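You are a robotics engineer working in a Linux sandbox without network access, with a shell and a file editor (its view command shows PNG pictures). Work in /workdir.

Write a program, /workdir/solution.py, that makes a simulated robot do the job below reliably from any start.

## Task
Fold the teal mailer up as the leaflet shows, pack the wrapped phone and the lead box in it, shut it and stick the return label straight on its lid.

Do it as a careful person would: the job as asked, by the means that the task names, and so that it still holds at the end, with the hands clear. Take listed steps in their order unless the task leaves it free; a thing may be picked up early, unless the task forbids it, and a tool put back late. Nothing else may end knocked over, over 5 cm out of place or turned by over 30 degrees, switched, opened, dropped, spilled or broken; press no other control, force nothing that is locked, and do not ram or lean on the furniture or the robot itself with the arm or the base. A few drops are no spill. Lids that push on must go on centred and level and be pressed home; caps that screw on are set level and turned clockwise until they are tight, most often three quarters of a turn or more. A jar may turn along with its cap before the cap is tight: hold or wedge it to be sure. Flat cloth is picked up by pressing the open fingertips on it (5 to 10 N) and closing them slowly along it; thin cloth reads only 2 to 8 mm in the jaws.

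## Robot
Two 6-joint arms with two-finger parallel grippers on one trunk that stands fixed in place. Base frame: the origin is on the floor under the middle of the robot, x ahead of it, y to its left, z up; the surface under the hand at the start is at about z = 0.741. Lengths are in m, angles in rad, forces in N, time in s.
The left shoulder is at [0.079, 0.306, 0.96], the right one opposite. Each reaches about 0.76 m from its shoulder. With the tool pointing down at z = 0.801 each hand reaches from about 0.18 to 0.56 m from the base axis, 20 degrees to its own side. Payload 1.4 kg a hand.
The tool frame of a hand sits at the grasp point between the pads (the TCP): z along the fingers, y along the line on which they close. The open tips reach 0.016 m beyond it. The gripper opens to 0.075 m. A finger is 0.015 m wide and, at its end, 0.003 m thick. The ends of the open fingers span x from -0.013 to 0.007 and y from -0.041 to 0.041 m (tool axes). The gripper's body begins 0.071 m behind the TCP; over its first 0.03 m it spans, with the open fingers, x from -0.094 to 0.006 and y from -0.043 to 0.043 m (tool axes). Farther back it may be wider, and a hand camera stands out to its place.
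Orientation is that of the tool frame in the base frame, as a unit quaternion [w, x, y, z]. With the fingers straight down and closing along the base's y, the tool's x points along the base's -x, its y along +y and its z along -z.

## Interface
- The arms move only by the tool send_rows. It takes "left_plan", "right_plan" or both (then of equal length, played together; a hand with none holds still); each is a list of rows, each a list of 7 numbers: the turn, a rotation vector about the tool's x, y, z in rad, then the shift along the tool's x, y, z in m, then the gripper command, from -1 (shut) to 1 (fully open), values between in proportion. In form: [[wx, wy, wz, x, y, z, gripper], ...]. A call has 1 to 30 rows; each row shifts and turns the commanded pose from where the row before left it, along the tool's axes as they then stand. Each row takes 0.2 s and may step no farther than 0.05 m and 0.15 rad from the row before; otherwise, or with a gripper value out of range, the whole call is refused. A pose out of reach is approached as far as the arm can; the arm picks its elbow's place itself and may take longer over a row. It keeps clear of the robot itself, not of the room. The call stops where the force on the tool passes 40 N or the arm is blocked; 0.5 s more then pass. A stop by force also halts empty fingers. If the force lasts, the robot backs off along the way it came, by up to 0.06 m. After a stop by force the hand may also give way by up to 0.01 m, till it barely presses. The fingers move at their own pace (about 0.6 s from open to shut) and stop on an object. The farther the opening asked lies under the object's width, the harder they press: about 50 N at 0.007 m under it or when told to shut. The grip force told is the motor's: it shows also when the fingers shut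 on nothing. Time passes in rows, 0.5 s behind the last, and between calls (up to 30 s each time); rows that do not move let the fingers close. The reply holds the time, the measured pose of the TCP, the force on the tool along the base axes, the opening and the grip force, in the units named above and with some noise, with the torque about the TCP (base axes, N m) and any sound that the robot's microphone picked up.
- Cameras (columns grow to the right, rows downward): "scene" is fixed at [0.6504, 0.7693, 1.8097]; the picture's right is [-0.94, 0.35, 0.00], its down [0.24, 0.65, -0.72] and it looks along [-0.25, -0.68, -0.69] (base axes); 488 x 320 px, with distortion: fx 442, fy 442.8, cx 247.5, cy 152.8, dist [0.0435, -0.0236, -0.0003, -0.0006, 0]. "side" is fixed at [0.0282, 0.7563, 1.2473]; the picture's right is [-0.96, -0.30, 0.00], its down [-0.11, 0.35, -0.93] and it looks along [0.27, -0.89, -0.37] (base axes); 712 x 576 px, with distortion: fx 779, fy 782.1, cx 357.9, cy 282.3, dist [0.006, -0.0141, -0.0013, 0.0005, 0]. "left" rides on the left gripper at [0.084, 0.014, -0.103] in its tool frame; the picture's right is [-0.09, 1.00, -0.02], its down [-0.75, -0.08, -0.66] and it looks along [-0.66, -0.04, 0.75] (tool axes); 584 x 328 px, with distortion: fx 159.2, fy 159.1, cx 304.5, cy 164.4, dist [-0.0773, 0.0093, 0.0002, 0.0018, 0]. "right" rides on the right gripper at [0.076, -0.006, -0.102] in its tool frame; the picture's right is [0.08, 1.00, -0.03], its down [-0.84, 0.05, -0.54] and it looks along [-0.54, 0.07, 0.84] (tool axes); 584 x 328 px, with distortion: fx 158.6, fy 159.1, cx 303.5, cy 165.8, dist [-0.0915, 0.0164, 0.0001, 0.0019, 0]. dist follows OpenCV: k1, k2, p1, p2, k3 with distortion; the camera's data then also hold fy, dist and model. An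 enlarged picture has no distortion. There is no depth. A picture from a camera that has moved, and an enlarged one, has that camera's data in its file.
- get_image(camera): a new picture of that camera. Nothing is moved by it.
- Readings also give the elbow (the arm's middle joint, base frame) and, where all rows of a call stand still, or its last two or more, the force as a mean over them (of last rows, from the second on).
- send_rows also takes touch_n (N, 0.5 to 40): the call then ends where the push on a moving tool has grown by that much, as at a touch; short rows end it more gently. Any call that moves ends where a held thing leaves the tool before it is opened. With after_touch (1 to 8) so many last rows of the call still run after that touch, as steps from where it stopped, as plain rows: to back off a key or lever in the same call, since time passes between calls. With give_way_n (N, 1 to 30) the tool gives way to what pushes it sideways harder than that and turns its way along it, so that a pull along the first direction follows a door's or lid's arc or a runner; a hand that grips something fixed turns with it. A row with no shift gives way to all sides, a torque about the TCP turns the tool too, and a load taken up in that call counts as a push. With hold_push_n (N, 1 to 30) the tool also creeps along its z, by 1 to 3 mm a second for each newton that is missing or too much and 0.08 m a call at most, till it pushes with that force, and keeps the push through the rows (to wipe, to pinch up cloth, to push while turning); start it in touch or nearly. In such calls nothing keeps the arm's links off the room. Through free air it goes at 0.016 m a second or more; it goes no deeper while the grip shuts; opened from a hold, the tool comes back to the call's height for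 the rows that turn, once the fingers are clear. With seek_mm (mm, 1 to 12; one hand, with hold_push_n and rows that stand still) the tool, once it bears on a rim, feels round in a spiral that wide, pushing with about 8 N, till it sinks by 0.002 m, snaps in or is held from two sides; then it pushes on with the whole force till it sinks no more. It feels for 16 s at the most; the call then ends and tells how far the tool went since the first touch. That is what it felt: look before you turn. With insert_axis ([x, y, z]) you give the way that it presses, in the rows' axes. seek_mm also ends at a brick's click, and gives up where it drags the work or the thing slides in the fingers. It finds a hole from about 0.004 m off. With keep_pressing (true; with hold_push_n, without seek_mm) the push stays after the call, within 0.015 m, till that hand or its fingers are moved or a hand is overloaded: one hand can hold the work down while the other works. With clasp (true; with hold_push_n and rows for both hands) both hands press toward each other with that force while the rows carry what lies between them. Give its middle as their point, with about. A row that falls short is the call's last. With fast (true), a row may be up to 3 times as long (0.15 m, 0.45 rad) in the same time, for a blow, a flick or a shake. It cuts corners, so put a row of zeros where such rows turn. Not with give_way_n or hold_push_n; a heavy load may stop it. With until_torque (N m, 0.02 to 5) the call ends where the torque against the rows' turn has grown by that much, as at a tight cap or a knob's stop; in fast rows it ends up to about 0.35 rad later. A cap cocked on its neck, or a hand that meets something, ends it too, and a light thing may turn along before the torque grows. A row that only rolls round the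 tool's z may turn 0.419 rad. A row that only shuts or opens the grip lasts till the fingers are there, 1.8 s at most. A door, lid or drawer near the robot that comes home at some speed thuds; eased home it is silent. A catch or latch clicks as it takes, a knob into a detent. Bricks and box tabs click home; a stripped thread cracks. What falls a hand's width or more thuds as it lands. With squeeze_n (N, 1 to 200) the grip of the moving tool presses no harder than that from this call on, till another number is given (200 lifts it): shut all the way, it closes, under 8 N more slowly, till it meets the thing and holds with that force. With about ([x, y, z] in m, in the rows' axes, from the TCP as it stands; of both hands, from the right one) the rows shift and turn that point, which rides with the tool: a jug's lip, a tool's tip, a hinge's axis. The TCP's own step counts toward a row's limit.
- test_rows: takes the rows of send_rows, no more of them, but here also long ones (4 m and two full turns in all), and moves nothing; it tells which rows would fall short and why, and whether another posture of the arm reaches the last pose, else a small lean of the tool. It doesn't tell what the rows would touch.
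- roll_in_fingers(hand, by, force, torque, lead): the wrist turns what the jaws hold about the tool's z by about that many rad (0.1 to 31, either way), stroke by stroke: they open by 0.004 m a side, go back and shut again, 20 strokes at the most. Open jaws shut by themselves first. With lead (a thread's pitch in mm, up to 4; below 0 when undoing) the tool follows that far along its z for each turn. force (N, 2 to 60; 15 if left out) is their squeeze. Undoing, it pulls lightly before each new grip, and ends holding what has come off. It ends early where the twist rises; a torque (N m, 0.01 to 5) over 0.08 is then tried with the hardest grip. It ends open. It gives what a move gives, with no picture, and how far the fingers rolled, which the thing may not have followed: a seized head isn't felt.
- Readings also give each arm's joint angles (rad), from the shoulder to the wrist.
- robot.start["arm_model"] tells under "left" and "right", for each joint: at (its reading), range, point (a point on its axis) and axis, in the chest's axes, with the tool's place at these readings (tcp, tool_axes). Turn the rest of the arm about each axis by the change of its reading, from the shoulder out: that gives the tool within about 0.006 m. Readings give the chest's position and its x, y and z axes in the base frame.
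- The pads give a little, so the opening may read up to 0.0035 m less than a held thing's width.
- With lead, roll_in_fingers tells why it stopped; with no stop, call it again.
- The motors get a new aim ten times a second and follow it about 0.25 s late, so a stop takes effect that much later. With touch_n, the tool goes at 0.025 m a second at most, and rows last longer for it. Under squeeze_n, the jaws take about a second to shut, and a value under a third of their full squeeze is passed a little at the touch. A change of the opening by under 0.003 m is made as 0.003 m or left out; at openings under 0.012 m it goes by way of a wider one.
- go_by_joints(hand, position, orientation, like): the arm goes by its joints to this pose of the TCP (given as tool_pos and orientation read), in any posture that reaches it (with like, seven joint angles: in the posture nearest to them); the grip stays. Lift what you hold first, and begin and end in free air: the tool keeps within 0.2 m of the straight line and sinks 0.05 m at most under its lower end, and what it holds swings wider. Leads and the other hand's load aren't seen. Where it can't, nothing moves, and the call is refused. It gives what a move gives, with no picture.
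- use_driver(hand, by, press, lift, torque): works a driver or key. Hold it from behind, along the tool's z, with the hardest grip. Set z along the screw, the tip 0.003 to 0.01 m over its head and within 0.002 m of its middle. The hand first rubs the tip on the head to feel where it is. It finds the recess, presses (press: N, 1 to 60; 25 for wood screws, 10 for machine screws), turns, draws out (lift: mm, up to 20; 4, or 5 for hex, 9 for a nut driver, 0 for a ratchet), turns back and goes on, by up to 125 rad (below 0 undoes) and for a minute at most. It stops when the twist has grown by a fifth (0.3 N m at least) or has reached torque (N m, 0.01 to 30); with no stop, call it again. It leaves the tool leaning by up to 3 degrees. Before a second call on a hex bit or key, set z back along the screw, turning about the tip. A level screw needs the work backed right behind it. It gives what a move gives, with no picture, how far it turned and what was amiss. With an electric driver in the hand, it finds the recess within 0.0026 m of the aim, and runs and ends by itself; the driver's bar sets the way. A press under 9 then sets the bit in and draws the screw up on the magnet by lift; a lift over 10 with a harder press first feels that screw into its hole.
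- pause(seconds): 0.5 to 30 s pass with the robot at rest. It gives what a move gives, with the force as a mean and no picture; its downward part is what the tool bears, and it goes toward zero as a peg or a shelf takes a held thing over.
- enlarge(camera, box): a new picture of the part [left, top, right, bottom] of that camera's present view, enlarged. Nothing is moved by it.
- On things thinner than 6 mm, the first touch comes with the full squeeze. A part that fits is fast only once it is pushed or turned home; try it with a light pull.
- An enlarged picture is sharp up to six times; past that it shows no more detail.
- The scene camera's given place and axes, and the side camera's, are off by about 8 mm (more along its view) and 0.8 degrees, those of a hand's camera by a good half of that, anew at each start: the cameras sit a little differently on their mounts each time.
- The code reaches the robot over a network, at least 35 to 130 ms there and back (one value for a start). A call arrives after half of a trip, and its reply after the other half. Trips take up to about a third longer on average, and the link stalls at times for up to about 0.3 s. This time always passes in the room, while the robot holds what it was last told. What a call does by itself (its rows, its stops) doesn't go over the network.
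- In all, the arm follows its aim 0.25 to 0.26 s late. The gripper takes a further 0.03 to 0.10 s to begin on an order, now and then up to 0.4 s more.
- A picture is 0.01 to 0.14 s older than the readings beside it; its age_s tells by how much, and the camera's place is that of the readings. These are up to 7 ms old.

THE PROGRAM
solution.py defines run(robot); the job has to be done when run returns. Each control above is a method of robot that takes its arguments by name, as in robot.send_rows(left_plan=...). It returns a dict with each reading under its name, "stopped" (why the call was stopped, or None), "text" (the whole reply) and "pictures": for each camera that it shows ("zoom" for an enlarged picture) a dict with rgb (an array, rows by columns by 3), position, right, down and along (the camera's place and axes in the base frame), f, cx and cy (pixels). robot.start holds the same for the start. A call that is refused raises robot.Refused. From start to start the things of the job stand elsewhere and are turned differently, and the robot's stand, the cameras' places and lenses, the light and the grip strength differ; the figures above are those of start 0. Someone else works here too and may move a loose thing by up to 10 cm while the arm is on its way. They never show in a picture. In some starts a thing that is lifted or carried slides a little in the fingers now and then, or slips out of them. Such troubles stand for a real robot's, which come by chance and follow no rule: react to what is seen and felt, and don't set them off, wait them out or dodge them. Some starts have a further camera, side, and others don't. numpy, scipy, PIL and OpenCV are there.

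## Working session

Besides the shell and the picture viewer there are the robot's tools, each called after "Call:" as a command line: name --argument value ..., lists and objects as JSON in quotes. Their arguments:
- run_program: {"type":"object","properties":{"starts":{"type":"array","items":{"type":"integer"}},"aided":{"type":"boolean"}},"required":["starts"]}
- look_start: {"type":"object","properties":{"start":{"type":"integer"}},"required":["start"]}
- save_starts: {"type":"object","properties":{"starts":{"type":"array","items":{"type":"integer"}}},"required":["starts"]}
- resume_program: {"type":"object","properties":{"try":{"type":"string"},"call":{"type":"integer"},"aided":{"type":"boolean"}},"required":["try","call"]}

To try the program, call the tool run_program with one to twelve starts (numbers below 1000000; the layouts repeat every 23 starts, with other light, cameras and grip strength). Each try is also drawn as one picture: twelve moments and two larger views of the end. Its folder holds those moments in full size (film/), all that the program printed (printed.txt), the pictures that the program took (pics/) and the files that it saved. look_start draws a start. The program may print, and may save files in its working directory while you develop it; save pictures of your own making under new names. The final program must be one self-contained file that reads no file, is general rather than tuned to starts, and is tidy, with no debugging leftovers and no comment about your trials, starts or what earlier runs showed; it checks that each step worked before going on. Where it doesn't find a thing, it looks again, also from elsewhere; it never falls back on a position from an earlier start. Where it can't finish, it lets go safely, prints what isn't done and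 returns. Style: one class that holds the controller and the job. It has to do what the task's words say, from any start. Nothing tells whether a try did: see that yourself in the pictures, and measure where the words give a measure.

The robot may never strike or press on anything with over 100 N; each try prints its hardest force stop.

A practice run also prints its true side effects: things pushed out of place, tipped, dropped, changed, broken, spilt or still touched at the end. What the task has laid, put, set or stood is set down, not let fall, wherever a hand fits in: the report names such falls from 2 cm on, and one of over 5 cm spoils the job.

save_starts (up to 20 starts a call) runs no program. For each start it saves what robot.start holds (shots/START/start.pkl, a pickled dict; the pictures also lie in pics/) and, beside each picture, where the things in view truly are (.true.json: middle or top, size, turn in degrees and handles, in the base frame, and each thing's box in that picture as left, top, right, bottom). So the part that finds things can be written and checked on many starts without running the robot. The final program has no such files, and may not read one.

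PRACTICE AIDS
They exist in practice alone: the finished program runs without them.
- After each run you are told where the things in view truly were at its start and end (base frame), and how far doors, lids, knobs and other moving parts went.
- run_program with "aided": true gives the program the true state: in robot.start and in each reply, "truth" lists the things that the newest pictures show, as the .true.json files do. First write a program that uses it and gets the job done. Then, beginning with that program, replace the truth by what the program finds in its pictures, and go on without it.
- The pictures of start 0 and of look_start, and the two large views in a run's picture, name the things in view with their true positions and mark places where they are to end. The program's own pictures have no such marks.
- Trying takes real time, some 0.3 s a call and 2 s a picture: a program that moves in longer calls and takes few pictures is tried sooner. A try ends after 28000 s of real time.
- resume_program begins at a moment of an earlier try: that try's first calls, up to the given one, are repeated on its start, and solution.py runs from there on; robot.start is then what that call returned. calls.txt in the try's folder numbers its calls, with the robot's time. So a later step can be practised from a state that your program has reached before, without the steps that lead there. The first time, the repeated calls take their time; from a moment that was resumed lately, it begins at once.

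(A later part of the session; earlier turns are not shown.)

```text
truly, parts that move: teal mailer left front ear turns from 90 (shut) to 0 (open) degrees: -0 at the start, -14.2 to 154.2 on the way, 89.5 at the end; teal mailer left inner wall turns from 90 (shut) to 0 (open) degrees: 0 at the start, 0 to 105.4 on the way, 91.7 at the end; teal mailer left wall top turns from 90 (shut) to 0 (open) degrees: 0 at the start, 0 to 103.5 on the way, 88.2 at the end; teal mailer left outer wall turns from 90 (shut) to 0 (open) degrees: -0 at the start, -0 to 90.5 on the way, 89.6 at the end; teal mailer left back ear turns from 90 (shut) to 0 (open) degrees: 0 at the start, -17.5 to 148.4 on the way, 89.5 at the end; teal mailer back wall turns from 90 (shut) to 0 (open) degrees: -0 at the start, -0.1 to 150.6 on the way, 90.7 at the end; teal mailer left lid wing turns from 90 (shut) to 0 (open) degrees: 0 at the start, -25.1 to 158 on the way, 90.3 at the end; teal mailer lid turns from 90 (shut) to 0 (open) degrees: -0 at the start, -10.5 to 91.5 on the way, 91.5 at the end
The mailer is folded, packed, shut and labelled.

start 240: the program ran to its end; ended at 1248 s after 725 calls; force stops 0; side effects: none; picture: runs/123_start240/film.png
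truly, at the start (base frame, m): teal mailer middle [0.239, -0.046, 0.75], turned -109.0 degrees; wrapped phone middle [0.479, 0.112, 0.757], turned 96.0 degrees; teal mailer inside top [0.243, -0.047, 0.751], turned -109.0 degrees; lead box middle [0.39, 0.148, 0.759], turned -112.0 degrees; return label middle [0.481, -0.386, 0.824], turned -92.0 degrees; teal mailer left wall top middle [0.289, 0.097, 0.75], turned to 0.0 degrees (shut 90.0, open 0.0); teal mailer left inner wall middle [0.3, 0.126, 0.75], turned to 0.0 degrees (shut 90.0, open 0.0); teal mailer left outer wall middle [0.279, 0.068, 0.75], turned to -0.0 degrees (shut 90.0, open 0.0); teal mailer left back ear middle [0.355, 0.033, 0.75], turned to 0.0 degrees (shut 90.0, open 0.0); teal mailer right lid wing middle [0.366, -0.2, 0.75], turned to 0.0 degrees (shut 90.0, open 0.0); teal mailer left front ear middle [0.198, 0.089, 0.75], turned to -0.0 degrees (shut 90.0, open 0.0); teal mailer right back ear middle [0.281, -0.18, 0.75], turned to 0.0 degrees (shut 90.0, open 0.0); teal mailer left lid wing middle [0.435, -0.004, 0.75], turned to 0.0 degrees (shut 90.0, open 0.0); teal mailer lid middle [0.399, -0.101, 0.75], turned to -0.0 degrees (shut 90.0, open 0.0); teal mailer back wall middle [0.32, -0.074, 0.75], turned to -0.0 degrees (shut 90.0, open 0.0); teal mailer right outer wall middle [0.2, -0.159, 0.75], turned to -0.0 degrees (shut 90.0, open 0.0)
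truly, at the end (base frame, m): teal mailer middle [0.42, 0.075, 0.749], turned -88.0 degrees; wrapped phone middle [0.428, 0.074, 0.759], turned 88.0 degrees; teal mailer inside top [0.424, 0.075, 0.75], turned -88.0 degrees; lead box middle [0.42, 0.08, 0.778], turned -88.0 degrees; return label middle [0.417, 0.057, 0.807], turned -87.0 degrees; teal mailer right wall top middle [0.423, -0.013, 0.808], turned to 89.6 degrees (shut 90.0, open 0.0); teal mailer left wall top middle [0.417, 0.164, 0.808], turned to 89.2 degrees (shut 90.0, open 0.0); teal mailer right front ear middle [0.392, -0.014, 0.777], turned to 89.5 degrees (shut 90.0, open 0.0); teal mailer left front ear middle [0.385, 0.163, 0.777], turned to 89.5 degrees (shut 90.0, open 0.0); teal mailer right outer wall middle [0.423, -0.016, 0.779], turned to 89.6 degrees (shut 90.0, open 0.0); teal mailer left outer wall middle [0.417, 0.166, 0.779], turned to 89.6 degrees (shut 90.0, open 0.0); teal mailer right lid wing middle [0.423, -0.008, 0.784], turned to 89.1 degrees (shut 90.0, open 0.0); teal mailer right inner wall middle [0.423, -0.011, 0.779], turned to 90.4 degrees (shut 90.0, open 0.0); teal mailer left lid wing middle [0.417, 0.158, 0.784], turned to 89.7 degrees (shut 90.0, open 0.0); teal mailer left inner wall middle [0.417, 0.161, 0.779], turned to 90.7 degrees (shut 90.0, open 0.0); teal mailer right back ear middle [0.454, -0.012, 0.777], turned to 89.5 degrees (shut 90.0, open 0.0)
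truly, parts that move: teal mailer left wall top turns from 90 (shut) to 0 (open) degrees: 0 at the start, 0 to 101.7 on the way, 89.2 at the end; teal mailer left inner wall turns from 90 (shut) to 0 (open) degrees: 0 at the start, 0 to 108.1 on the way, 90.7 at the end; teal mailer left outer wall turns from 90 (shut) to 0 (open) degrees: -0 at the start, -0 to 90.4 on the way, 89.6 at the end; teal mailer left back ear turns from 90 (shut) to 0 (open) degrees: 0 at the start, -19.1 to 146.6 on the way, 89.5 at the end; teal mailer right lid wing turns from 90 (shut) to 0 (open) degrees: 0 at the start, -3.2 to 156 on the way, 89.1 at the end; teal mailer left front ear turns from 90 (shut) to 0 (open) degrees: -0 at the start, -19.5 to 157.4 on the way, 89.5 at the end; teal mailer right back ear turns from 90 (shut) to 0 (open) degrees: 0 at the start, -8.4 to 147.3 on the way, 89.5 at the end; teal mailer left lid wing turns from 90 (shut) to 0 (open) degrees: 0 at the start, -28.7 to 157.2 on the way, 89.7 at the end
The mailer is folded, packed, shut and labelled.

start 243: the program ran to its end; ended at 1452 s after 883 calls; force stops 0; side effects: none; picture: runs/123_start243/film.png
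truly, at the start (base frame, m): teal mailer middle [0.369, -0.085, 0.74], turned -91.0 degrees; wrapped phone middle [0.63, 0.156, 0.747], turned -166.0 degrees; teal mailer inside top [0.373, -0.085, 0.741], turned -91.0 degrees; lead box middle [0.42, 0.243, 0.748], turned -94.0 degrees; return label middle [0.586, -0.318, 0.814], turned -114.0 degrees; teal mailer right front ear middle [0.284, -0.197, 0.74], turned to -0.0 degrees (shut 90.0, open 0.0); teal mailer left front ear middle [0.287, 0.029, 0.74], turned to -0.0 degrees (shut 90.0, open 0.0); teal mailer front wall middle [0.284, -0.084, 0.74], turned to 0.0 degrees (shut 90.0, open 0.0); teal mailer right outer wall middle [0.367, -0.205, 0.74], turned to -0.0 degrees (shut 90.0, open 0.0); teal mailer left wall top middle [0.371, 0.066, 0.74], turned to 0.0 degrees (shut 90.0, open 0.0); teal mailer left inner wall middle [0.371, 0.097, 0.74], turned to 0.0 degrees (shut 90.0, open 0.0); teal mailer right wall top middle [0.367, -0.236, 0.74], turned to 0.0 degrees (shut 90.0, open 0.0); teal mailer left outer wall middle [0.37, 0.035, 0.74], turned to -0.0 degrees (shut 90.0, open 0.0); teal mailer right inner wall middle [0.366, -0.267, 0.74], turned to 0.0 degrees (shut 90.0, open 0.0); teal mailer right back ear middle [0.45, -0.199, 0.74], turned to 0.0 degrees (shut 90.0, open 0.0); teal mailer back wall middle [0.454, -0.086, 0.74], turned to -0.0 degrees (shut 90.0, open 0.0)
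truly, at the end (base frame, m): teal mailer middle [0.437, 0.093, 0.74], turned -91.0 degrees; wrapped phone middle [0.462, 0.079, 0.749], turned -91.0 degrees; teal mailer inside top [0.441, 0.093, 0.741], turned -91.0 degrees; lead box middle [0.404, 0.087, 0.763], turned -92.0 degrees; return label middle [0.588, -0.321, 0.814], turned -114.0 degrees; teal mailer left wall top middle [0.438, 0.182, 0.798], turned to 88.4 degrees (shut 90.0, open 0.0); teal mailer right wall top middle [0.436, 0.005, 0.798], turned to 89.7 degrees (shut 90.0, open 0.0); teal mailer left front ear middle [0.406, 0.182, 0.768], turned to 89.5 degrees (shut 90.0, open 0.0); teal mailer right front ear middle [0.404, 0.005, 0.768], turned to 89.5 degrees (shut 90.0, open 0.0); teal mailer left lid wing middle [0.435, 0.176, 0.787], turned to 90.4 degrees (shut 90.0, open 0.0); teal mailer right lid wing middle [0.432, 0.013, 0.787], turned to 96.7 degrees (shut 90.0, open 0.0); teal mailer left outer wall middle [0.438, 0.184, 0.769], turned to 89.5 degrees (shut 90.0, open 0.0); teal mailer right outer wall middle [0.436, 0.002, 0.769], turned to 89.6 degrees (shut 90.0, open 0.0); teal mailer left inner wall middle [0.438, 0.179, 0.769], turned to 91.2 degrees (shut 90.0, open 0.0); teal mailer right inner wall middle [0.436, 0.007, 0.769], turned to 90.3 degrees (shut 90.0, open 0.0); teal mailer left back ear middle [0.469, 0.182, 0.767], turned to 89.5 degrees (shut 90.0, open 0.0)
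truly, parts that move: teal mailer right front ear turns from 90 (shut) to 0 (open) degrees: -0 at the start, -23.4 to 149.2 on the way, 89.5 at the end; teal mailer left front ear turns from 90 (shut) to 0 (open) degrees: -0 at the start, -23.4 to 149.6 on the way, 89.5 at the end; teal mailer front wall turns from 90 (shut) to 0 (open) degrees: 0 at the start, 0 to 147.7 on the way, 89 at the end; teal mailer right outer wall turns from 90 (shut) to 0 (open) degrees: -0 at the start, -0 to 90.4 on the way, 89.6 at the end; teal mailer left wall top turns from 90 (shut) to 0 (open) degrees: 0 at the start, 0 to 100.6 on the way, 88.4 at the end; teal mailer left inner wall turns from 90 (shut) to 0 (open) degrees: 0 at the start, 0 to 97.4 on the way, 91.2 at the end; teal mailer right wall top turns from 90 (shut) to 0 (open) degrees: 0 at the start, 0 to 103 on the way, 89.7 at the end; teal mailer left outer wall turns from 90 (shut) to 0 (open) degrees: -0 at the start, -0.3 to 90.5 on the way, 89.5 at the end
Stopped: the return label could not be found. Not done: stick on the return label, check the parcel.

start 244: the program ran to its end; ended at 1180 s after 686 calls; force stops 0; side effects: none; picture: runs/123_start244/film.png
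truly, at the start (base frame, m): teal mailer middle [0.36, -0.04, 0.737], turned -100.0 degrees; wrapped phone middle [0.601, 0.161, 0.744], turned -140.0 degrees; teal mailer inside top [0.364, -0.041, 0.738], turned -100.0 degrees; lead box middle [0.392, 0.243, 0.745], turned -154.0 degrees; return label middle [0.521, -0.296, 0.811], turned -110.0 degrees; teal mailer left front ear middle [0.297, 0.085, 0.737], turned to -0.0 degrees (shut 90.0, open 0.0); teal mailer right outer wall middle [0.339, -0.159, 0.737], turned to -0.0 degrees (shut 90.0, open 0.0); teal mailer right wall top middle [0.334, -0.189, 0.737], turned to 0.0 degrees (shut 90.0, open 0.0); teal mailer right back ear middle [0.423, -0.166, 0.737], turned to 0.0 degrees (shut 90.0, open 0.0); teal mailer left wall top middle [0.386, 0.109, 0.737], turned to 0.0 degrees (shut 90.0, open 0.0); teal mailer left outer wall middle [0.381, 0.078, 0.737], turned to -0.0 degrees (shut 90.0, open 0.0); teal mailer right inner wall middle [0.329, -0.22, 0.737], turned to 0.0 degrees (shut 90.0, open 0.0); teal mailer left inner wall middle [0.391, 0.139, 0.737], turned to 0.0 degrees (shut 90.0, open 0.0); teal mailer right front ear middle [0.258, -0.137, 0.737], turned to -0.0 degrees (shut 90.0, open 0.0); teal mailer back wall middle [0.444, -0.055, 0.737], turned to -0.0 degrees (shut 90.0, open 0.0); teal mailer front wall middle [0.277, -0.026, 0.737], turned to 0.0 degrees (shut 90.0, open 0.0)
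truly, at the end (base frame, m): teal mailer middle [0.416, 0.109, 0.737], turned -91.0 degrees; wrapped phone middle [0.415, 0.112, 0.746], turned -92.0 degrees; teal mailer inside top [0.42, 0.109, 0.738], turned -91.0 degrees; lead box middle [0.415, 0.115, 0.764], turned -89.0 degrees; return label middle [0.416, 0.092, 0.794], turned -90.0 degrees; teal mailer right wall top middle [0.415, 0.02, 0.795], turned to 89.0 degrees (shut 90.0, open 0.0); teal mailer left wall top middle [0.417, 0.198, 0.795], turned to 89.4 degrees (shut 90.0, open 0.0); teal mailer right front ear middle [0.384, 0.021, 0.764], turned to 89.5 degrees (shut 90.0, open 0.0); teal mailer left front ear middle [0.385, 0.198, 0.764], turned to 89.5 degrees (shut 90.0, open 0.0); teal mailer right outer wall middle [0.415, 0.018, 0.766], turned to 89.6 degrees (shut 90.0, open 0.0); teal mailer left outer wall middle [0.417, 0.2, 0.766], turned to 89.6 degrees (shut 90.0, open 0.0); teal mailer right lid wing middle [0.415, 0.027, 0.771], turned to 89.8 degrees (shut 90.0, open 0.0); teal mailer right inner wall middle [0.415, 0.023, 0.766], turned to 91.0 degrees (shut 90.0, open 0.0); teal mailer left lid wing middle [0.417, 0.192, 0.771], turned to 90.1 degrees (shut 90.0, open 0.0); teal mailer left inner wall middle [0.417, 0.195, 0.766], turned to 90.6 degrees (shut 90.0, open 0.0); teal mailer right back ear middle [0.446, 0.02, 0.764], turned to 89.5 degrees (shut 90.0, open 0.0)
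truly, parts that move: teal mailer left front ear turns from 90 (shut) to 0 (open) degrees: -0 at the start, -17.4 to 151.9 on the way, 89.5 at the end; teal mailer right outer wall turns from 90 (shut) to 0 (open) degrees: -0 at the start, -0 to 90.4 on the way, 89.6 at the end; teal mailer right wall top turns from 90 (shut) to 0 (open) degrees: 0 at the start, 0 to 102 on the way, 89 at the end; teal mailer right back ear turns from 90 (shut) to 0 (open) degrees: 0 at the start, -7.9 to 150.6 on the way, 89.5 at the end; teal mailer left wall top turns from 90 (shut) to 0 (open) degrees: 0 at the start, 0 to 103.4 on the way, 89.4 at the end; teal mailer left outer wall turns from 90 (shut) to 0 (open) degrees: -0 at the start, -0 to 90.4 on the way, 89.6 at the end; teal mailer right inner wall turns from 90 (shut) to 0 (open) degrees: 0 at the start, 0 to 106.6 on the way, 91 at the end; teal mailer left inner wall turns from 90 (shut) to 0 (open) degrees: 0 at the start, 0 to 106.7 on the way, 90.6 at the end
The mailer is folded, packed, shut and labelled.

start 245: the program ran to its end; ended at 1180 s after 701 calls; force stops 0; side effects: none; picture: runs/123_start245/film.png
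truly, at the start (base frame, m): teal mailer middle [0.271, -0.124, 0.732], turned -86.0 degrees; wrapped phone middle [0.458, 0.111, 0.739], turned -6.0 degrees; teal mailer inside top [0.275, -0.124, 0.733], turned -86.0 degrees; lead box middle [0.359, 0.219, 0.741], turned -130.0 degrees; return label middle [0.378, -0.382, 0.806], turned -110.0 degrees; teal mailer right outer wall middle [0.28, -0.244, 0.732], turned to -0.0 degrees (shut 90.0, open 0.0); teal mailer right wall top middle [0.283, -0.275, 0.732], turned to 0.0 degrees (shut 90.0, open 0.0); teal mailer right back ear middle [0.363, -0.23, 0.732], turned to 0.0 degrees (shut 90.0, open 0.0); teal mailer right inner wall middle [0.285, -0.306, 0.732], turned to 0.0 degrees (shut 90.0, open 0.0); teal mailer left wall top middle [0.259, 0.027, 0.732], turned to 0.0 degrees (shut 90.0, open 0.0); teal mailer left inner wall middle [0.257, 0.058, 0.732], turned to 0.0 degrees (shut 90.0, open 0.0); teal mailer left outer wall middle [0.262, -0.004, 0.732], turned to -0.0 degrees (shut 90.0, open 0.0); teal mailer left back ear middle [0.345, -0.005, 0.732], turned to 0.0 degrees (shut 90.0, open 0.0); teal mailer right front ear middle [0.197, -0.243, 0.732], turned to -0.0 degrees (shut 90.0, open 0.0); teal mailer back wall middle [0.356, -0.117, 0.732], turned to -0.0 degrees (shut 90.0, open 0.0); teal mailer left front ear middle [0.179, -0.018, 0.732], turned to -0.0 degrees (shut 90.0, open 0.0)
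truly, at the end (base frame, m): teal mailer middle [0.425, 0.074, 0.732], turned -92.0 degrees; wrapped phone middle [0.427, 0.077, 0.741], turned -89.0 degrees; teal mailer inside top [0.429, 0.074, 0.733], turned -92.0 degrees; lead box middle [0.422, 0.079, 0.76], turned -91.0 degrees; return label middle [0.429, 0.058, 0.789], turned -91.0 degrees; teal mailer right wall top middle [0.422, -0.015, 0.79], turned to 88.0 degrees (shut 90.0, open 0.0); teal mailer left wall top middle [0.427, 0.163, 0.79], turned to 89.0 degrees (shut 90.0, open 0.0); teal mailer right front ear middle [0.391, -0.014, 0.759], turned to 89.5 degrees (shut 90.0, open 0.0); teal mailer left front ear middle [0.396, 0.163, 0.759], turned to 89.5 degrees (shut 90.0, open 0.0); teal mailer right outer wall middle [0.422, -0.017, 0.761], turned to 89.6 degrees (shut 90.0, open 0.0); teal mailer left outer wall middle [0.428, 0.165, 0.761], turned to 89.6 degrees (shut 90.0, open 0.0); teal mailer right lid wing middle [0.422, -0.008, 0.766], turned to 90.9 degrees (shut 90.0, open 0.0); teal mailer right inner wall middle [0.423, -0.012, 0.761], turned to 91.9 degrees (shut 90.0, open 0.0); teal mailer left lid wing middle [0.427, 0.157, 0.766], turned to 88.3 degrees (shut 90.0, open 0.0); teal mailer left inner wall middle [0.427, 0.16, 0.761], turned to 90.9 degrees (shut 90.0, open 0.0); teal mailer right back ear middle [0.453, -0.016, 0.759], turned to 89.5 degrees (shut 90.0, open 0.0)
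truly, parts that move: teal mailer right outer wall turns from 90 (shut) to 0 (open) degrees: -0 at the start, -0 to 90.4 on the way, 89.6 at the end; teal mailer right wall top turns from 90 (shut) to 0 (open) degrees: 0 at the start, 0 to 102.6 on the way, 88 at the end; teal mailer right back ear turns from 90 (shut) to 0 (open) degrees: 0 at the start, -8.1 to 148.5 on the way, 89.5 at the end; teal mailer right inner wall turns from 90 (shut) to 0 (open) degrees: 0 at the start, 0 to 106.1 on the way, 91.9 at the end; teal mailer left wall top turns from 90 (shut) to 0 (open) degrees: 0 at the start, 0 to 101.5 on the way, 89 at the end; teal mailer left inner wall turns from 90 (shut) to 0 (open) degrees: 0 at the start, 0 to 109.3 on the way, 90.9 at the end; teal mailer left outer wall turns from 90 (shut) to 0 (open) degrees: -0 at the start, -0 to 90.5 on the way, 89.6 at the end; teal mailer left back ear turns from 90 (shut) to 0 (open) degrees: 0 at the start, -18.2 to 151.6 on the way, 89.5 at the end
The mailer is folded, packed, shut and labelled.

start 249: the program ran to its end; ended at 1288 s after 832 calls; force stops 0; side effects: none; picture: runs/123_start249/film.png
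truly, at the start (base frame, m): teal mailer middle [0.451, -0.035, 0.749], turned -102.0 degrees; wrapped phone middle [0.607, 0.134, 0.757], turned -123.0 degrees; teal mailer inside top [0.455, -0.035, 0.75], turned -102.0 degrees; lead box middle [0.342, 0.175, 0.757], turned -96.0 degrees; return label middle [0.564, -0.318, 0.823], turned -109.0 degrees; teal mailer left front ear middle [0.392, 0.093, 0.749], turned to -0.0 degrees (shut 90.0, open 0.0); teal mailer front wall middle [0.368, -0.017, 0.749], turned to 0.0 degrees (shut 90.0, open 0.0); teal mailer right front ear middle [0.346, -0.128, 0.749], turned to -0.0 degrees (shut 90.0, open 0.0); teal mailer left outer wall middle [0.475, 0.083, 0.749], turned to -0.0 degrees (shut 90.0, open 0.0); teal mailer left wall top middle [0.482, 0.113, 0.749], turned to -0.0 degrees (shut 90.0, open 0.0); teal mailer left inner wall middle [0.488, 0.144, 0.749], turned to -0.0 degrees (shut 90.0, open 0.0); teal mailer right wall top middle [0.42, -0.183, 0.749], turned to -0.0 degrees (shut 90.0, open 0.0); teal mailer right inner wall middle [0.413, -0.213, 0.749], turned to -0.0 degrees (shut 90.0, open 0.0); teal mailer right outer wall middle [0.426, -0.152, 0.749], turned to -0.0 degrees (shut 90.0, open 0.0); teal mailer left back ear middle [0.556, 0.059, 0.749], turned to -0.0 degrees (shut 90.0, open 0.0); teal mailer right back ear middle [0.509, -0.162, 0.749], turned to 0.0 degrees (shut 90.0, open 0.0)
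truly, at the end (base frame, m): teal mailer middle [0.437, 0.091, 0.749], turned -95.0 degrees; wrapped phone middle [0.432, 0.094, 0.758], turned -98.0 degrees; teal mailer inside top [0.441, 0.091, 0.75], turned -95.0 degrees; lead box middle [0.432, 0.094, 0.776], turned -97.0 degrees; return label middle [0.439, 0.073, 0.806], turned -96.0 degrees; teal mailer left wall top middle [0.444, 0.18, 0.807], turned to 89.3 degrees (shut 90.0, open 0.0); teal mailer left front ear middle [0.412, 0.182, 0.776], turned to 89.5 degrees (shut 90.0, open 0.0); teal mailer right wall top middle [0.43, 0.003, 0.807], turned to 88.0 degrees (shut 90.0, open 0.0); teal mailer right front ear middle [0.398, 0.006, 0.776], turned to 89.5 degrees (shut 90.0, open 0.0); teal mailer left outer wall middle [0.444, 0.182, 0.778], turned to 89.6 degrees (shut 90.0, open 0.0); teal mailer left lid wing middle [0.443, 0.174, 0.783], turned to 89.8 degrees (shut 90.0, open 0.0); teal mailer left inner wall middle [0.444, 0.177, 0.778], turned to 90.7 degrees (shut 90.0, open 0.0); teal mailer right outer wall middle [0.429, 0.001, 0.778], turned to 89.6 degrees (shut 90.0, open 0.0); teal mailer right lid wing middle [0.429, 0.009, 0.783], turned to 88.2 degrees (shut 90.0, open 0.0); teal mailer right inner wall middle [0.43, 0.006, 0.778], turned to 92.0 degrees (shut 90.0, open 0.0); teal mailer left back ear middle [0.475, 0.177, 0.776], turned to 89.5 degrees (shut 90.0, open 0.0)
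truly, parts that move: teal mailer left front ear turns from 90 (shut) to 0 (open) degrees: -0 at the start, -13.4 to 152.1 on the way, 89.5 at the end; teal mailer front wall turns from 90 (shut) to 0 (open) degrees: 0 at the start, 0 to 144.4 on the way, 89.3 at the end; teal mailer right front ear turns from 90 (shut) to 0 (open) degrees: -0 at the start, -13.4 to 150.4 on the way, 89.5 at the end; teal mailer left outer wall turns from 90 (shut) to 0 (open) degrees: -0 at the start, -0 to 90.5 on the way, 89.6 at the end; teal mailer left wall top turns from 90 (shut) to 0 (open) degrees: -0 at the start, -0 to 102.1 on the way, 89.3 at the end; teal mailer left inner wall turns from 90 (shut) to 0 (open) degrees: -0 at the start, -0 to 107.8 on the way, 90.7 at the end; teal mailer right wall top turns from 90 (shut) to 0 (open) degrees: -0 at the start, -0 to 101.3 on the way, 88 at the end; teal mailer right inner wall turns from 90 (shut) to 0 (open) degrees: -0 at the start, -0 to 108.1 on the way, 92 at the end
The mailer is folded, packed, shut and labelled.

start 250: the program ran to its end; ended at 1228 s after 741 calls; force stops 0; side effects: none; picture: runs/123_start250/film.png
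truly, at the start (base frame, m): teal mailer middle [0.253, -0.022, 0.741], turned -91.0 degrees; wrapped phone middle [0.479, 0.209, 0.748], turned 27.0 degrees; teal mailer inside top [0.257, -0.022, 0.742], turned -91.0 degrees; lead box middle [0.288, 0.254, 0.75], turned 178.0 degrees; return label middle [0.376, -0.322, 0.815], turned -71.0 degrees; teal mailer left back ear middle [0.339, 0.09, 0.741], turned to 0.0 degrees (shut 90.0, open 0.0); teal mailer right back ear middle [0.334, -0.136, 0.741], turned to 0.0 degrees (shut 90.0, open 0.0); teal mailer left wall top middle [0.256, 0.13, 0.741], turned to 0.0 degrees (shut 90.0, open 0.0); teal mailer left outer wall middle [0.255, 0.098, 0.741], turned to -0.0 degrees (shut 90.0, open 0.0); teal mailer left inner wall middle [0.257, 0.16, 0.741], turned to 0.0 degrees (shut 90.0, open 0.0); teal mailer right lid wing middle [0.422, -0.129, 0.741], turned to 0.0 degrees (shut 90.0, open 0.0); label feeder middle [0.412, -0.309, 0.777], turned -71.0 degrees; teal mailer right wall top middle [0.25, -0.173, 0.741], turned to 0.0 degrees (shut 90.0, open 0.0); teal mailer right outer wall middle [0.251, -0.142, 0.741], turned to -0.0 degrees (shut 90.0, open 0.0); teal mailer right inner wall middle [0.25, -0.204, 0.741], turned to 0.0 degrees (shut 90.0, open 0.0); teal mailer left lid wing middle [0.426, 0.079, 0.741], turned to 0.0 degrees (shut 90.0, open 0.0)
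truly, at the end (base frame, m): teal mailer middle [0.428, 0.104, 0.741], turned -90.0 degrees; wrapped phone middle [0.43, 0.106, 0.75], turned 90.0 degrees; teal mailer inside top [0.432, 0.104, 0.742], turned -90.0 degrees; lead box middle [0.426, 0.109, 0.769], turned 91.0 degrees; return label middle [0.428, 0.086, 0.798], turned -89.0 degrees; teal mailer right wall top middle [0.429, 0.015, 0.799], turned to 88.4 degrees (shut 90.0, open 0.0); teal mailer left wall top middle [0.428, 0.192, 0.799], turned to 89.7 degrees (shut 90.0, open 0.0); teal mailer right front ear middle [0.397, 0.015, 0.769], turned to 89.5 degrees (shut 90.0, open 0.0); teal mailer left front ear middle [0.396, 0.192, 0.769], turned to 89.5 degrees (shut 90.0, open 0.0); teal mailer right outer wall middle [0.429, 0.013, 0.77], turned to 89.6 degrees (shut 90.0, open 0.0); teal mailer left outer wall middle [0.428, 0.195, 0.77], turned to 89.6 degrees (shut 90.0, open 0.0); teal mailer left lid wing middle [0.427, 0.186, 0.775], turned to 89.2 degrees (shut 90.0, open 0.0); teal mailer right inner wall middle [0.429, 0.017, 0.771], turned to 91.5 degrees (shut 90.0, open 0.0); teal mailer right lid wing middle [0.429, 0.023, 0.775], turned to 95.1 degrees (shut 90.0, open 0.0); teal mailer left inner wall middle [0.428, 0.19, 0.77], turned to 90.2 degrees (shut 90.0, open 0.0); teal mailer right back ear middle [0.46, 0.015, 0.768], turned to 89.5 degrees (shut 90.0, open 0.0)
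truly, parts that move: teal mailer left back ear turns from 90 (shut) to 0 (open) degrees: 0 at the start, -18.5 to 150.8 on the way, 89.5 at the end; teal mailer right back ear turns from 90 (shut) to 0 (open) degrees: 0 at the start, -7.9 to 151.4 on the way, 89.5 at the end; teal mailer left wall top turns from 90 (shut) to 0 (open) degrees: 0 at the start, 0 to 103.4 on the way, 89.7 at the end; teal mailer left outer wall turns from 90 (shut) to 0 (open) degrees: -0 at the start, -0 to 90.4 on the way, 89.6 at the end; teal mailer left inner wall turns from 90 (shut) to 0 (open) degrees: 0 at the start, 0 to 107.4 on the way, 90.2 at the end; teal mailer right lid wing turns from 90 (shut) to 0 (open) degrees: 0 at the start, -3.8 to 164 on the way, 95.1 at the end; teal mailer right wall top turns from 90 (shut) to 0 (open) degrees: 0 at the start, 0 to 101.7 on the way, 88.4 at the end; teal mailer right outer wall turns from 90 (shut) to 0 (open) degrees: -0 at the start, -0 to 90.4 on the way, 89.6 at the end
The mailer is folded, packed, shut and labelled.

start 251: the program ran to its end; ended at 1232 s after 729 calls; force stops 0; side effects: none; picture: runs/123_start251/film.png
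truly, at the start (base frame, m): teal mailer middle [0.448, -0.014, 0.731], turned -89.0 degrees; wrapped phone middle [0.748, 0.245, 0.739], turned 77.0 degrees; teal mailer inside top [0.452, -0.014, 0.732], turned -89.0 degrees; lead box middle [0.567, 0.214, 0.74], turned 52.0 degrees; return label middle [0.58, -0.275, 0.805], turned -62.0 degrees; teal mailer right front ear middle [0.367, -0.128, 0.731], turned to -0.0 degrees (shut 90.0, open 0.0); teal mailer front wall middle [0.364, -0.015, 0.731], turned to 0.0 degrees (shut 90.0, open 0.0); teal mailer right outer wall middle [0.45, -0.134, 0.731], turned to -0.0 degrees (shut 90.0, open 0.0); teal mailer right wall top middle [0.451, -0.165, 0.731], turned to 0.0 degrees (shut 90.0, open 0.0); teal mailer right inner wall middle [0.451, -0.196, 0.731], turned to 0.0 degrees (shut 90.0, open 0.0); teal mailer left front ear middle [0.363, 0.098, 0.731], turned to -0.0 degrees (shut 90.0, open 0.0); teal mailer right back ear middle [0.534, -0.126, 0.731], turned to 0.0 degrees (shut 90.0, open 0.0); teal mailer back wall middle [0.533, -0.013, 0.731], turned to -0.0 degrees (shut 90.0, open 0.0); teal mailer left outer wall middle [0.446, 0.106, 0.731], turned to -0.0 degrees (shut 90.0, open 0.0); teal mailer left wall top middle [0.446, 0.137, 0.731], turned to 0.0 degrees (shut 90.0, open 0.0); teal mailer left back ear middle [0.53, 0.1, 0.731], turned to 0.0 degrees (shut 90.0, open 0.0)
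truly, at the end (base frame, m): teal mailer middle [0.427, 0.107, 0.731], turned -91.0 degrees; wrapped phone middle [0.425, 0.107, 0.74], turned 87.0 degrees; teal mailer inside top [0.431, 0.107, 0.732], turned -91.0 degrees; lead box middle [0.419, 0.11, 0.759], turned 87.0 degrees; return label middle [0.428, 0.092, 0.788], turned -90.0 degrees; teal mailer left wall top middle [0.429, 0.196, 0.789], turned to 89.2 degrees (shut 90.0, open 0.0); teal mailer right wall top middle [0.425, 0.018, 0.789], turned to 89.3 degrees (shut 90.0, open 0.0); teal mailer left front ear middle [0.397, 0.196, 0.759], turned to 89.5 degrees (shut 90.0, open 0.0); teal mailer right front ear middle [0.393, 0.019, 0.759], turned to 89.5 degrees (shut 90.0, open 0.0); teal mailer left outer wall middle [0.429, 0.198, 0.76], turned to 89.6 degrees (shut 90.0, open 0.0); teal mailer left lid wing middle [0.428, 0.19, 0.765], turned to 89.1 degrees (shut 90.0, open 0.0); teal mailer right outer wall middle [0.425, 0.016, 0.76], turned to 89.6 degrees (shut 90.0, open 0.0); teal mailer left inner wall middle [0.429, 0.193, 0.761], turned to 90.6 degrees (shut 90.0, open 0.0); teal mailer right inner wall middle [0.425, 0.021, 0.761], turned to 90.6 degrees (shut 90.0, open 0.0); teal mailer right lid wing middle [0.425, 0.026, 0.765], turned to 93.4 degrees (shut 90.0, open 0.0); teal mailer left back ear middle [0.46, 0.195, 0.758], turned to 89.5 degrees (shut 90.0, open 0.0)
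truly, parts that move: teal mailer right front ear turns from 90 (shut) to 0 (open) degrees: -0 at the start, -19.3 to 147.6 on the way, 89.5 at the end; teal mailer front wall turns from 90 (shut) to 0 (open) degrees: 0 at the start, 0 to 146.3 on the way, 89.4 at the end; teal mailer right outer wall turns from 90 (shut) to 0 (open) degrees: -0 at the start, -0.1 to 90.5 on the way, 89.6 at the end; teal mailer right wall top turns from 90 (shut) to 0 (open) degrees: 0 at the start, 0 to 103.8 on the way, 89.3 at the end; teal mailer right inner wall turns from 90 (shut) to 0 (open) degrees: 0 at the start, 0 to 106.2 on the way, 90.6 at the end; teal mailer left front ear turns from 90 (shut) to 0 (open) degrees: -0 at the start, -19.3 to 156.4 on the way, 89.5 at the end; teal mailer right back ear turns from 90 (shut) to 0 (open) degrees: 0 at the start, -7.3 to 152 on the way, 89.5 at the end; teal mailer back wall turns from 90 (shut) to 0 (open) degrees: -0 at the start, -0 to 147.3 on the way, 90.7 at the end
The mailer is folded, packed, shut and labelled.

start 252: the program ran to its end; ended at 1266 s after 743 calls; force stops 0; side effects: none; picture: runs/123_start252/film.png
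truly, at the start (base frame, m): teal mailer middle [0.314, -0.139, 0.733], turned -79.0 degrees; wrapped phone middle [0.531, 0.098, 0.741], turned -61.0 degrees; teal mailer inside top [0.318, -0.138, 0.734], turned -79.0 degrees; lead box middle [0.305, 0.135, 0.742], turned -44.0 degrees; return label middle [0.489, -0.388, 0.807], turned -98.0 degrees; teal mailer left inner wall middle [0.278, 0.04, 0.733], turned to 0.0 degrees (shut 90.0, open 0.0); teal mailer left wall top middle [0.284, 0.01, 0.733], turned to 0.0 degrees (shut 90.0, open 0.0); teal mailer left outer wall middle [0.291, -0.021, 0.733], turned to -0.0 degrees (shut 90.0, open 0.0); teal mailer left front ear middle [0.21, -0.044, 0.733], turned to -0.0 degrees (shut 90.0, open 0.0); teal mailer left back ear middle [0.374, -0.011, 0.733], turned to 0.0 degrees (shut 90.0, open 0.0); teal mailer right outer wall middle [0.338, -0.256, 0.733], turned to -0.0 degrees (shut 90.0, open 0.0); teal mailer right wall top middle [0.344, -0.287, 0.733], turned to 0.0 degrees (shut 90.0, open 0.0); teal mailer right front ear middle [0.255, -0.266, 0.733], turned to -0.0 degrees (shut 90.0, open 0.0); teal mailer right inner wall middle [0.35, -0.317, 0.733], turned to 0.0 degrees (shut 90.0, open 0.0); teal mailer right back ear middle [0.418, -0.233, 0.733], turned to 0.0 degrees (shut 90.0, open 0.0); teal mailer front wall middle [0.231, -0.155, 0.733], turned to 0.0 degrees (shut 90.0, open 0.0)
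truly, at the end (base frame, m): teal mailer middle [0.434, 0.073, 0.733], turned -88.0 degrees; wrapped phone middle [0.436, 0.067, 0.742], turned -94.0 degrees; teal mailer inside top [0.438, 0.073, 0.734], turned -88.0 degrees; lead box middle [0.427, 0.077, 0.761], turned -89.0 degrees; return label middle [0.437, 0.057, 0.79], turned -89.0 degrees; teal mailer right wall top middle [0.436, -0.015, 0.791], turned to 89.3 degrees (shut 90.0, open 0.0); teal mailer left wall top middle [0.431, 0.162, 0.791], turned to 87.9 degrees (shut 90.0, open 0.0); teal mailer left front ear middle [0.4, 0.161, 0.761], turned to 89.5 degrees (shut 90.0, open 0.0); teal mailer right front ear middle [0.405, -0.016, 0.761], turned to 89.5 degrees (shut 90.0, open 0.0); teal mailer right outer wall middle [0.437, -0.018, 0.762], turned to 89.6 degrees (shut 90.0, open 0.0); teal mailer left outer wall middle [0.431, 0.164, 0.762], turned to 89.6 degrees (shut 90.0, open 0.0); teal mailer right lid wing middle [0.436, -0.009, 0.767], turned to 89.6 degrees (shut 90.0, open 0.0); teal mailer left lid wing middle [0.431, 0.156, 0.767], turned to 89.5 degrees (shut 90.0, open 0.0); teal mailer right inner wall middle [0.436, -0.013, 0.763], turned to 90.6 degrees (shut 90.0, open 0.0); teal mailer left inner wall middle [0.431, 0.159, 0.763], turned to 92.0 degrees (shut 90.0, open 0.0); teal mailer right back ear middle [0.467, -0.014, 0.76], turned to 89.5 degrees (shut 90.0, open 0.0)
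truly, parts that move: teal mailer left inner wall turns from 90 (shut) to 0 (open) degrees: 0 at the start, 0 to 107.8 on the way, 92 at the end; teal mailer left wall top turns from 90 (shut) to 0 (open) degrees: 0 at the start, 0 to 97.4 on the way, 87.9 at the end; teal mailer left outer wall turns from 90 (shut) to 0 (open) degrees: -0 at the start, -0 to 90.4 on the way, 89.6 at the end; teal mailer left front ear turns from 90 (shut) to 0 (open) degrees: -0 at the start, -10.8 to 156.7 on the way, 89.5 at the end; teal mailer left back ear turns from 90 (shut) to 0 (open) degrees: 0 at the start, -21 to 153.6 on the way, 89.5 at the end; teal mailer right outer wall turns from 90 (shut) to 0 (open) degrees: -0 at the start, -0 to 90.4 on the way, 89.6 at the end; teal mailer right wall top turns from 90 (shut) to 0 (open) degrees: 0 at the start, 0 to 103.6 on the way, 89.3 at the end; teal mailer right front ear turns from 90 (shut) to 0 (open) degrees: -0 at the start, -10.8 to 148.3 on the way, 89.5 at the end
The mailer is folded, packed, shut and labelled.
```

View /workdir/runs/123_start236/film.png

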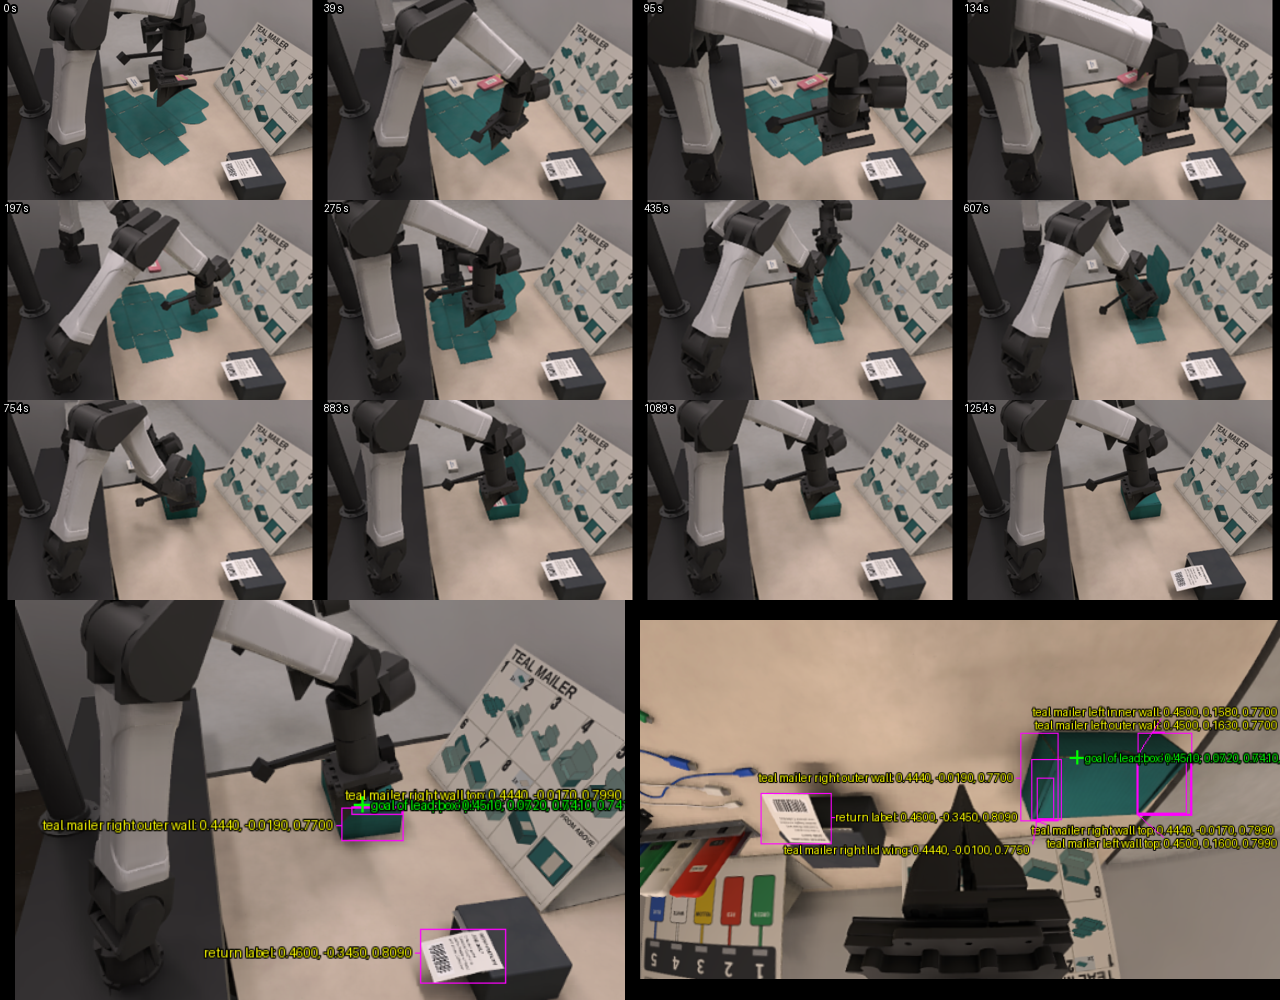

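View /workdir/runs/123_start243/film.png

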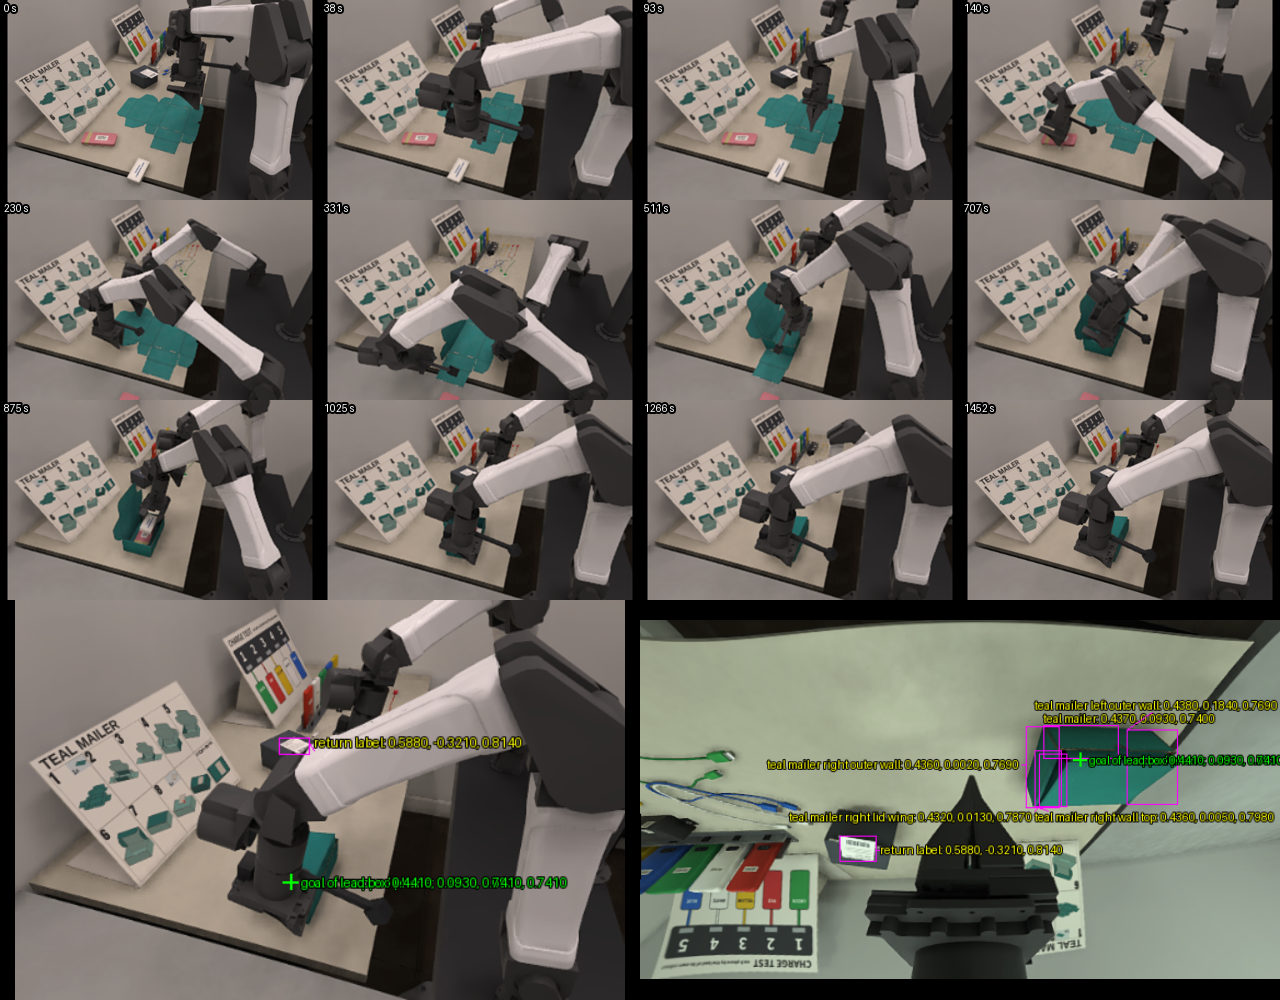

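```bash
cd /workdir; ls src dev | head -120; wc -l src/*.py; ls runs/123_start236 runs/123_start243; ls runs/123_start236/pics | wc -l
```

```text
dev:
E
L
M
S
T
W
Z
c1.py
c2.py
cal_006_start13.pkl
cal_006_start14.pkl
core0.py
core1.py
e1.py
e2.py
e3.py
e4.py
e5.py
e6.py
e7.py
e8.py
f1.py
geo.py
guard.pkl
last.sh
lay.py
layouts.pkl
mkck.py
mont.py
old_side.py
r1.py
r2.py
r3.py
reg.py
rep.py
summ.py
util.py
vis0.py

src:
a_head.py
b_ctl.py
build.py
c_see.py
d_things.py
dev.py
e_fold.py
f_label.py
final.py
g_job.py
lib.py
off.py
rep.py
tfind.py
tlook.py
tmp0.py
x_exp.py
   318 src/a_head.py
   309 src/b_ctl.py
    18 src/build.py
   308 src/c_see.py
   193 src/d_things.py
   114 src/dev.py
   599 src/e_fold.py
   143 src/f_label.py
    15 src/final.py
   118 src/g_job.py
  2016 src/lib.py
   109 src/off.py
     7 src/rep.py
    11 src/tfind.py
    14 src/tlook.py
     4 src/tmp0.py
    36 src/x_exp.py
  4332 total
runs/123_start236:
calls.txt
film
film.png
pics
printed.txt
solution.py

runs/123_start243:
calls.txt
film
film.png
pics
printed.txt
solution.py
500
```

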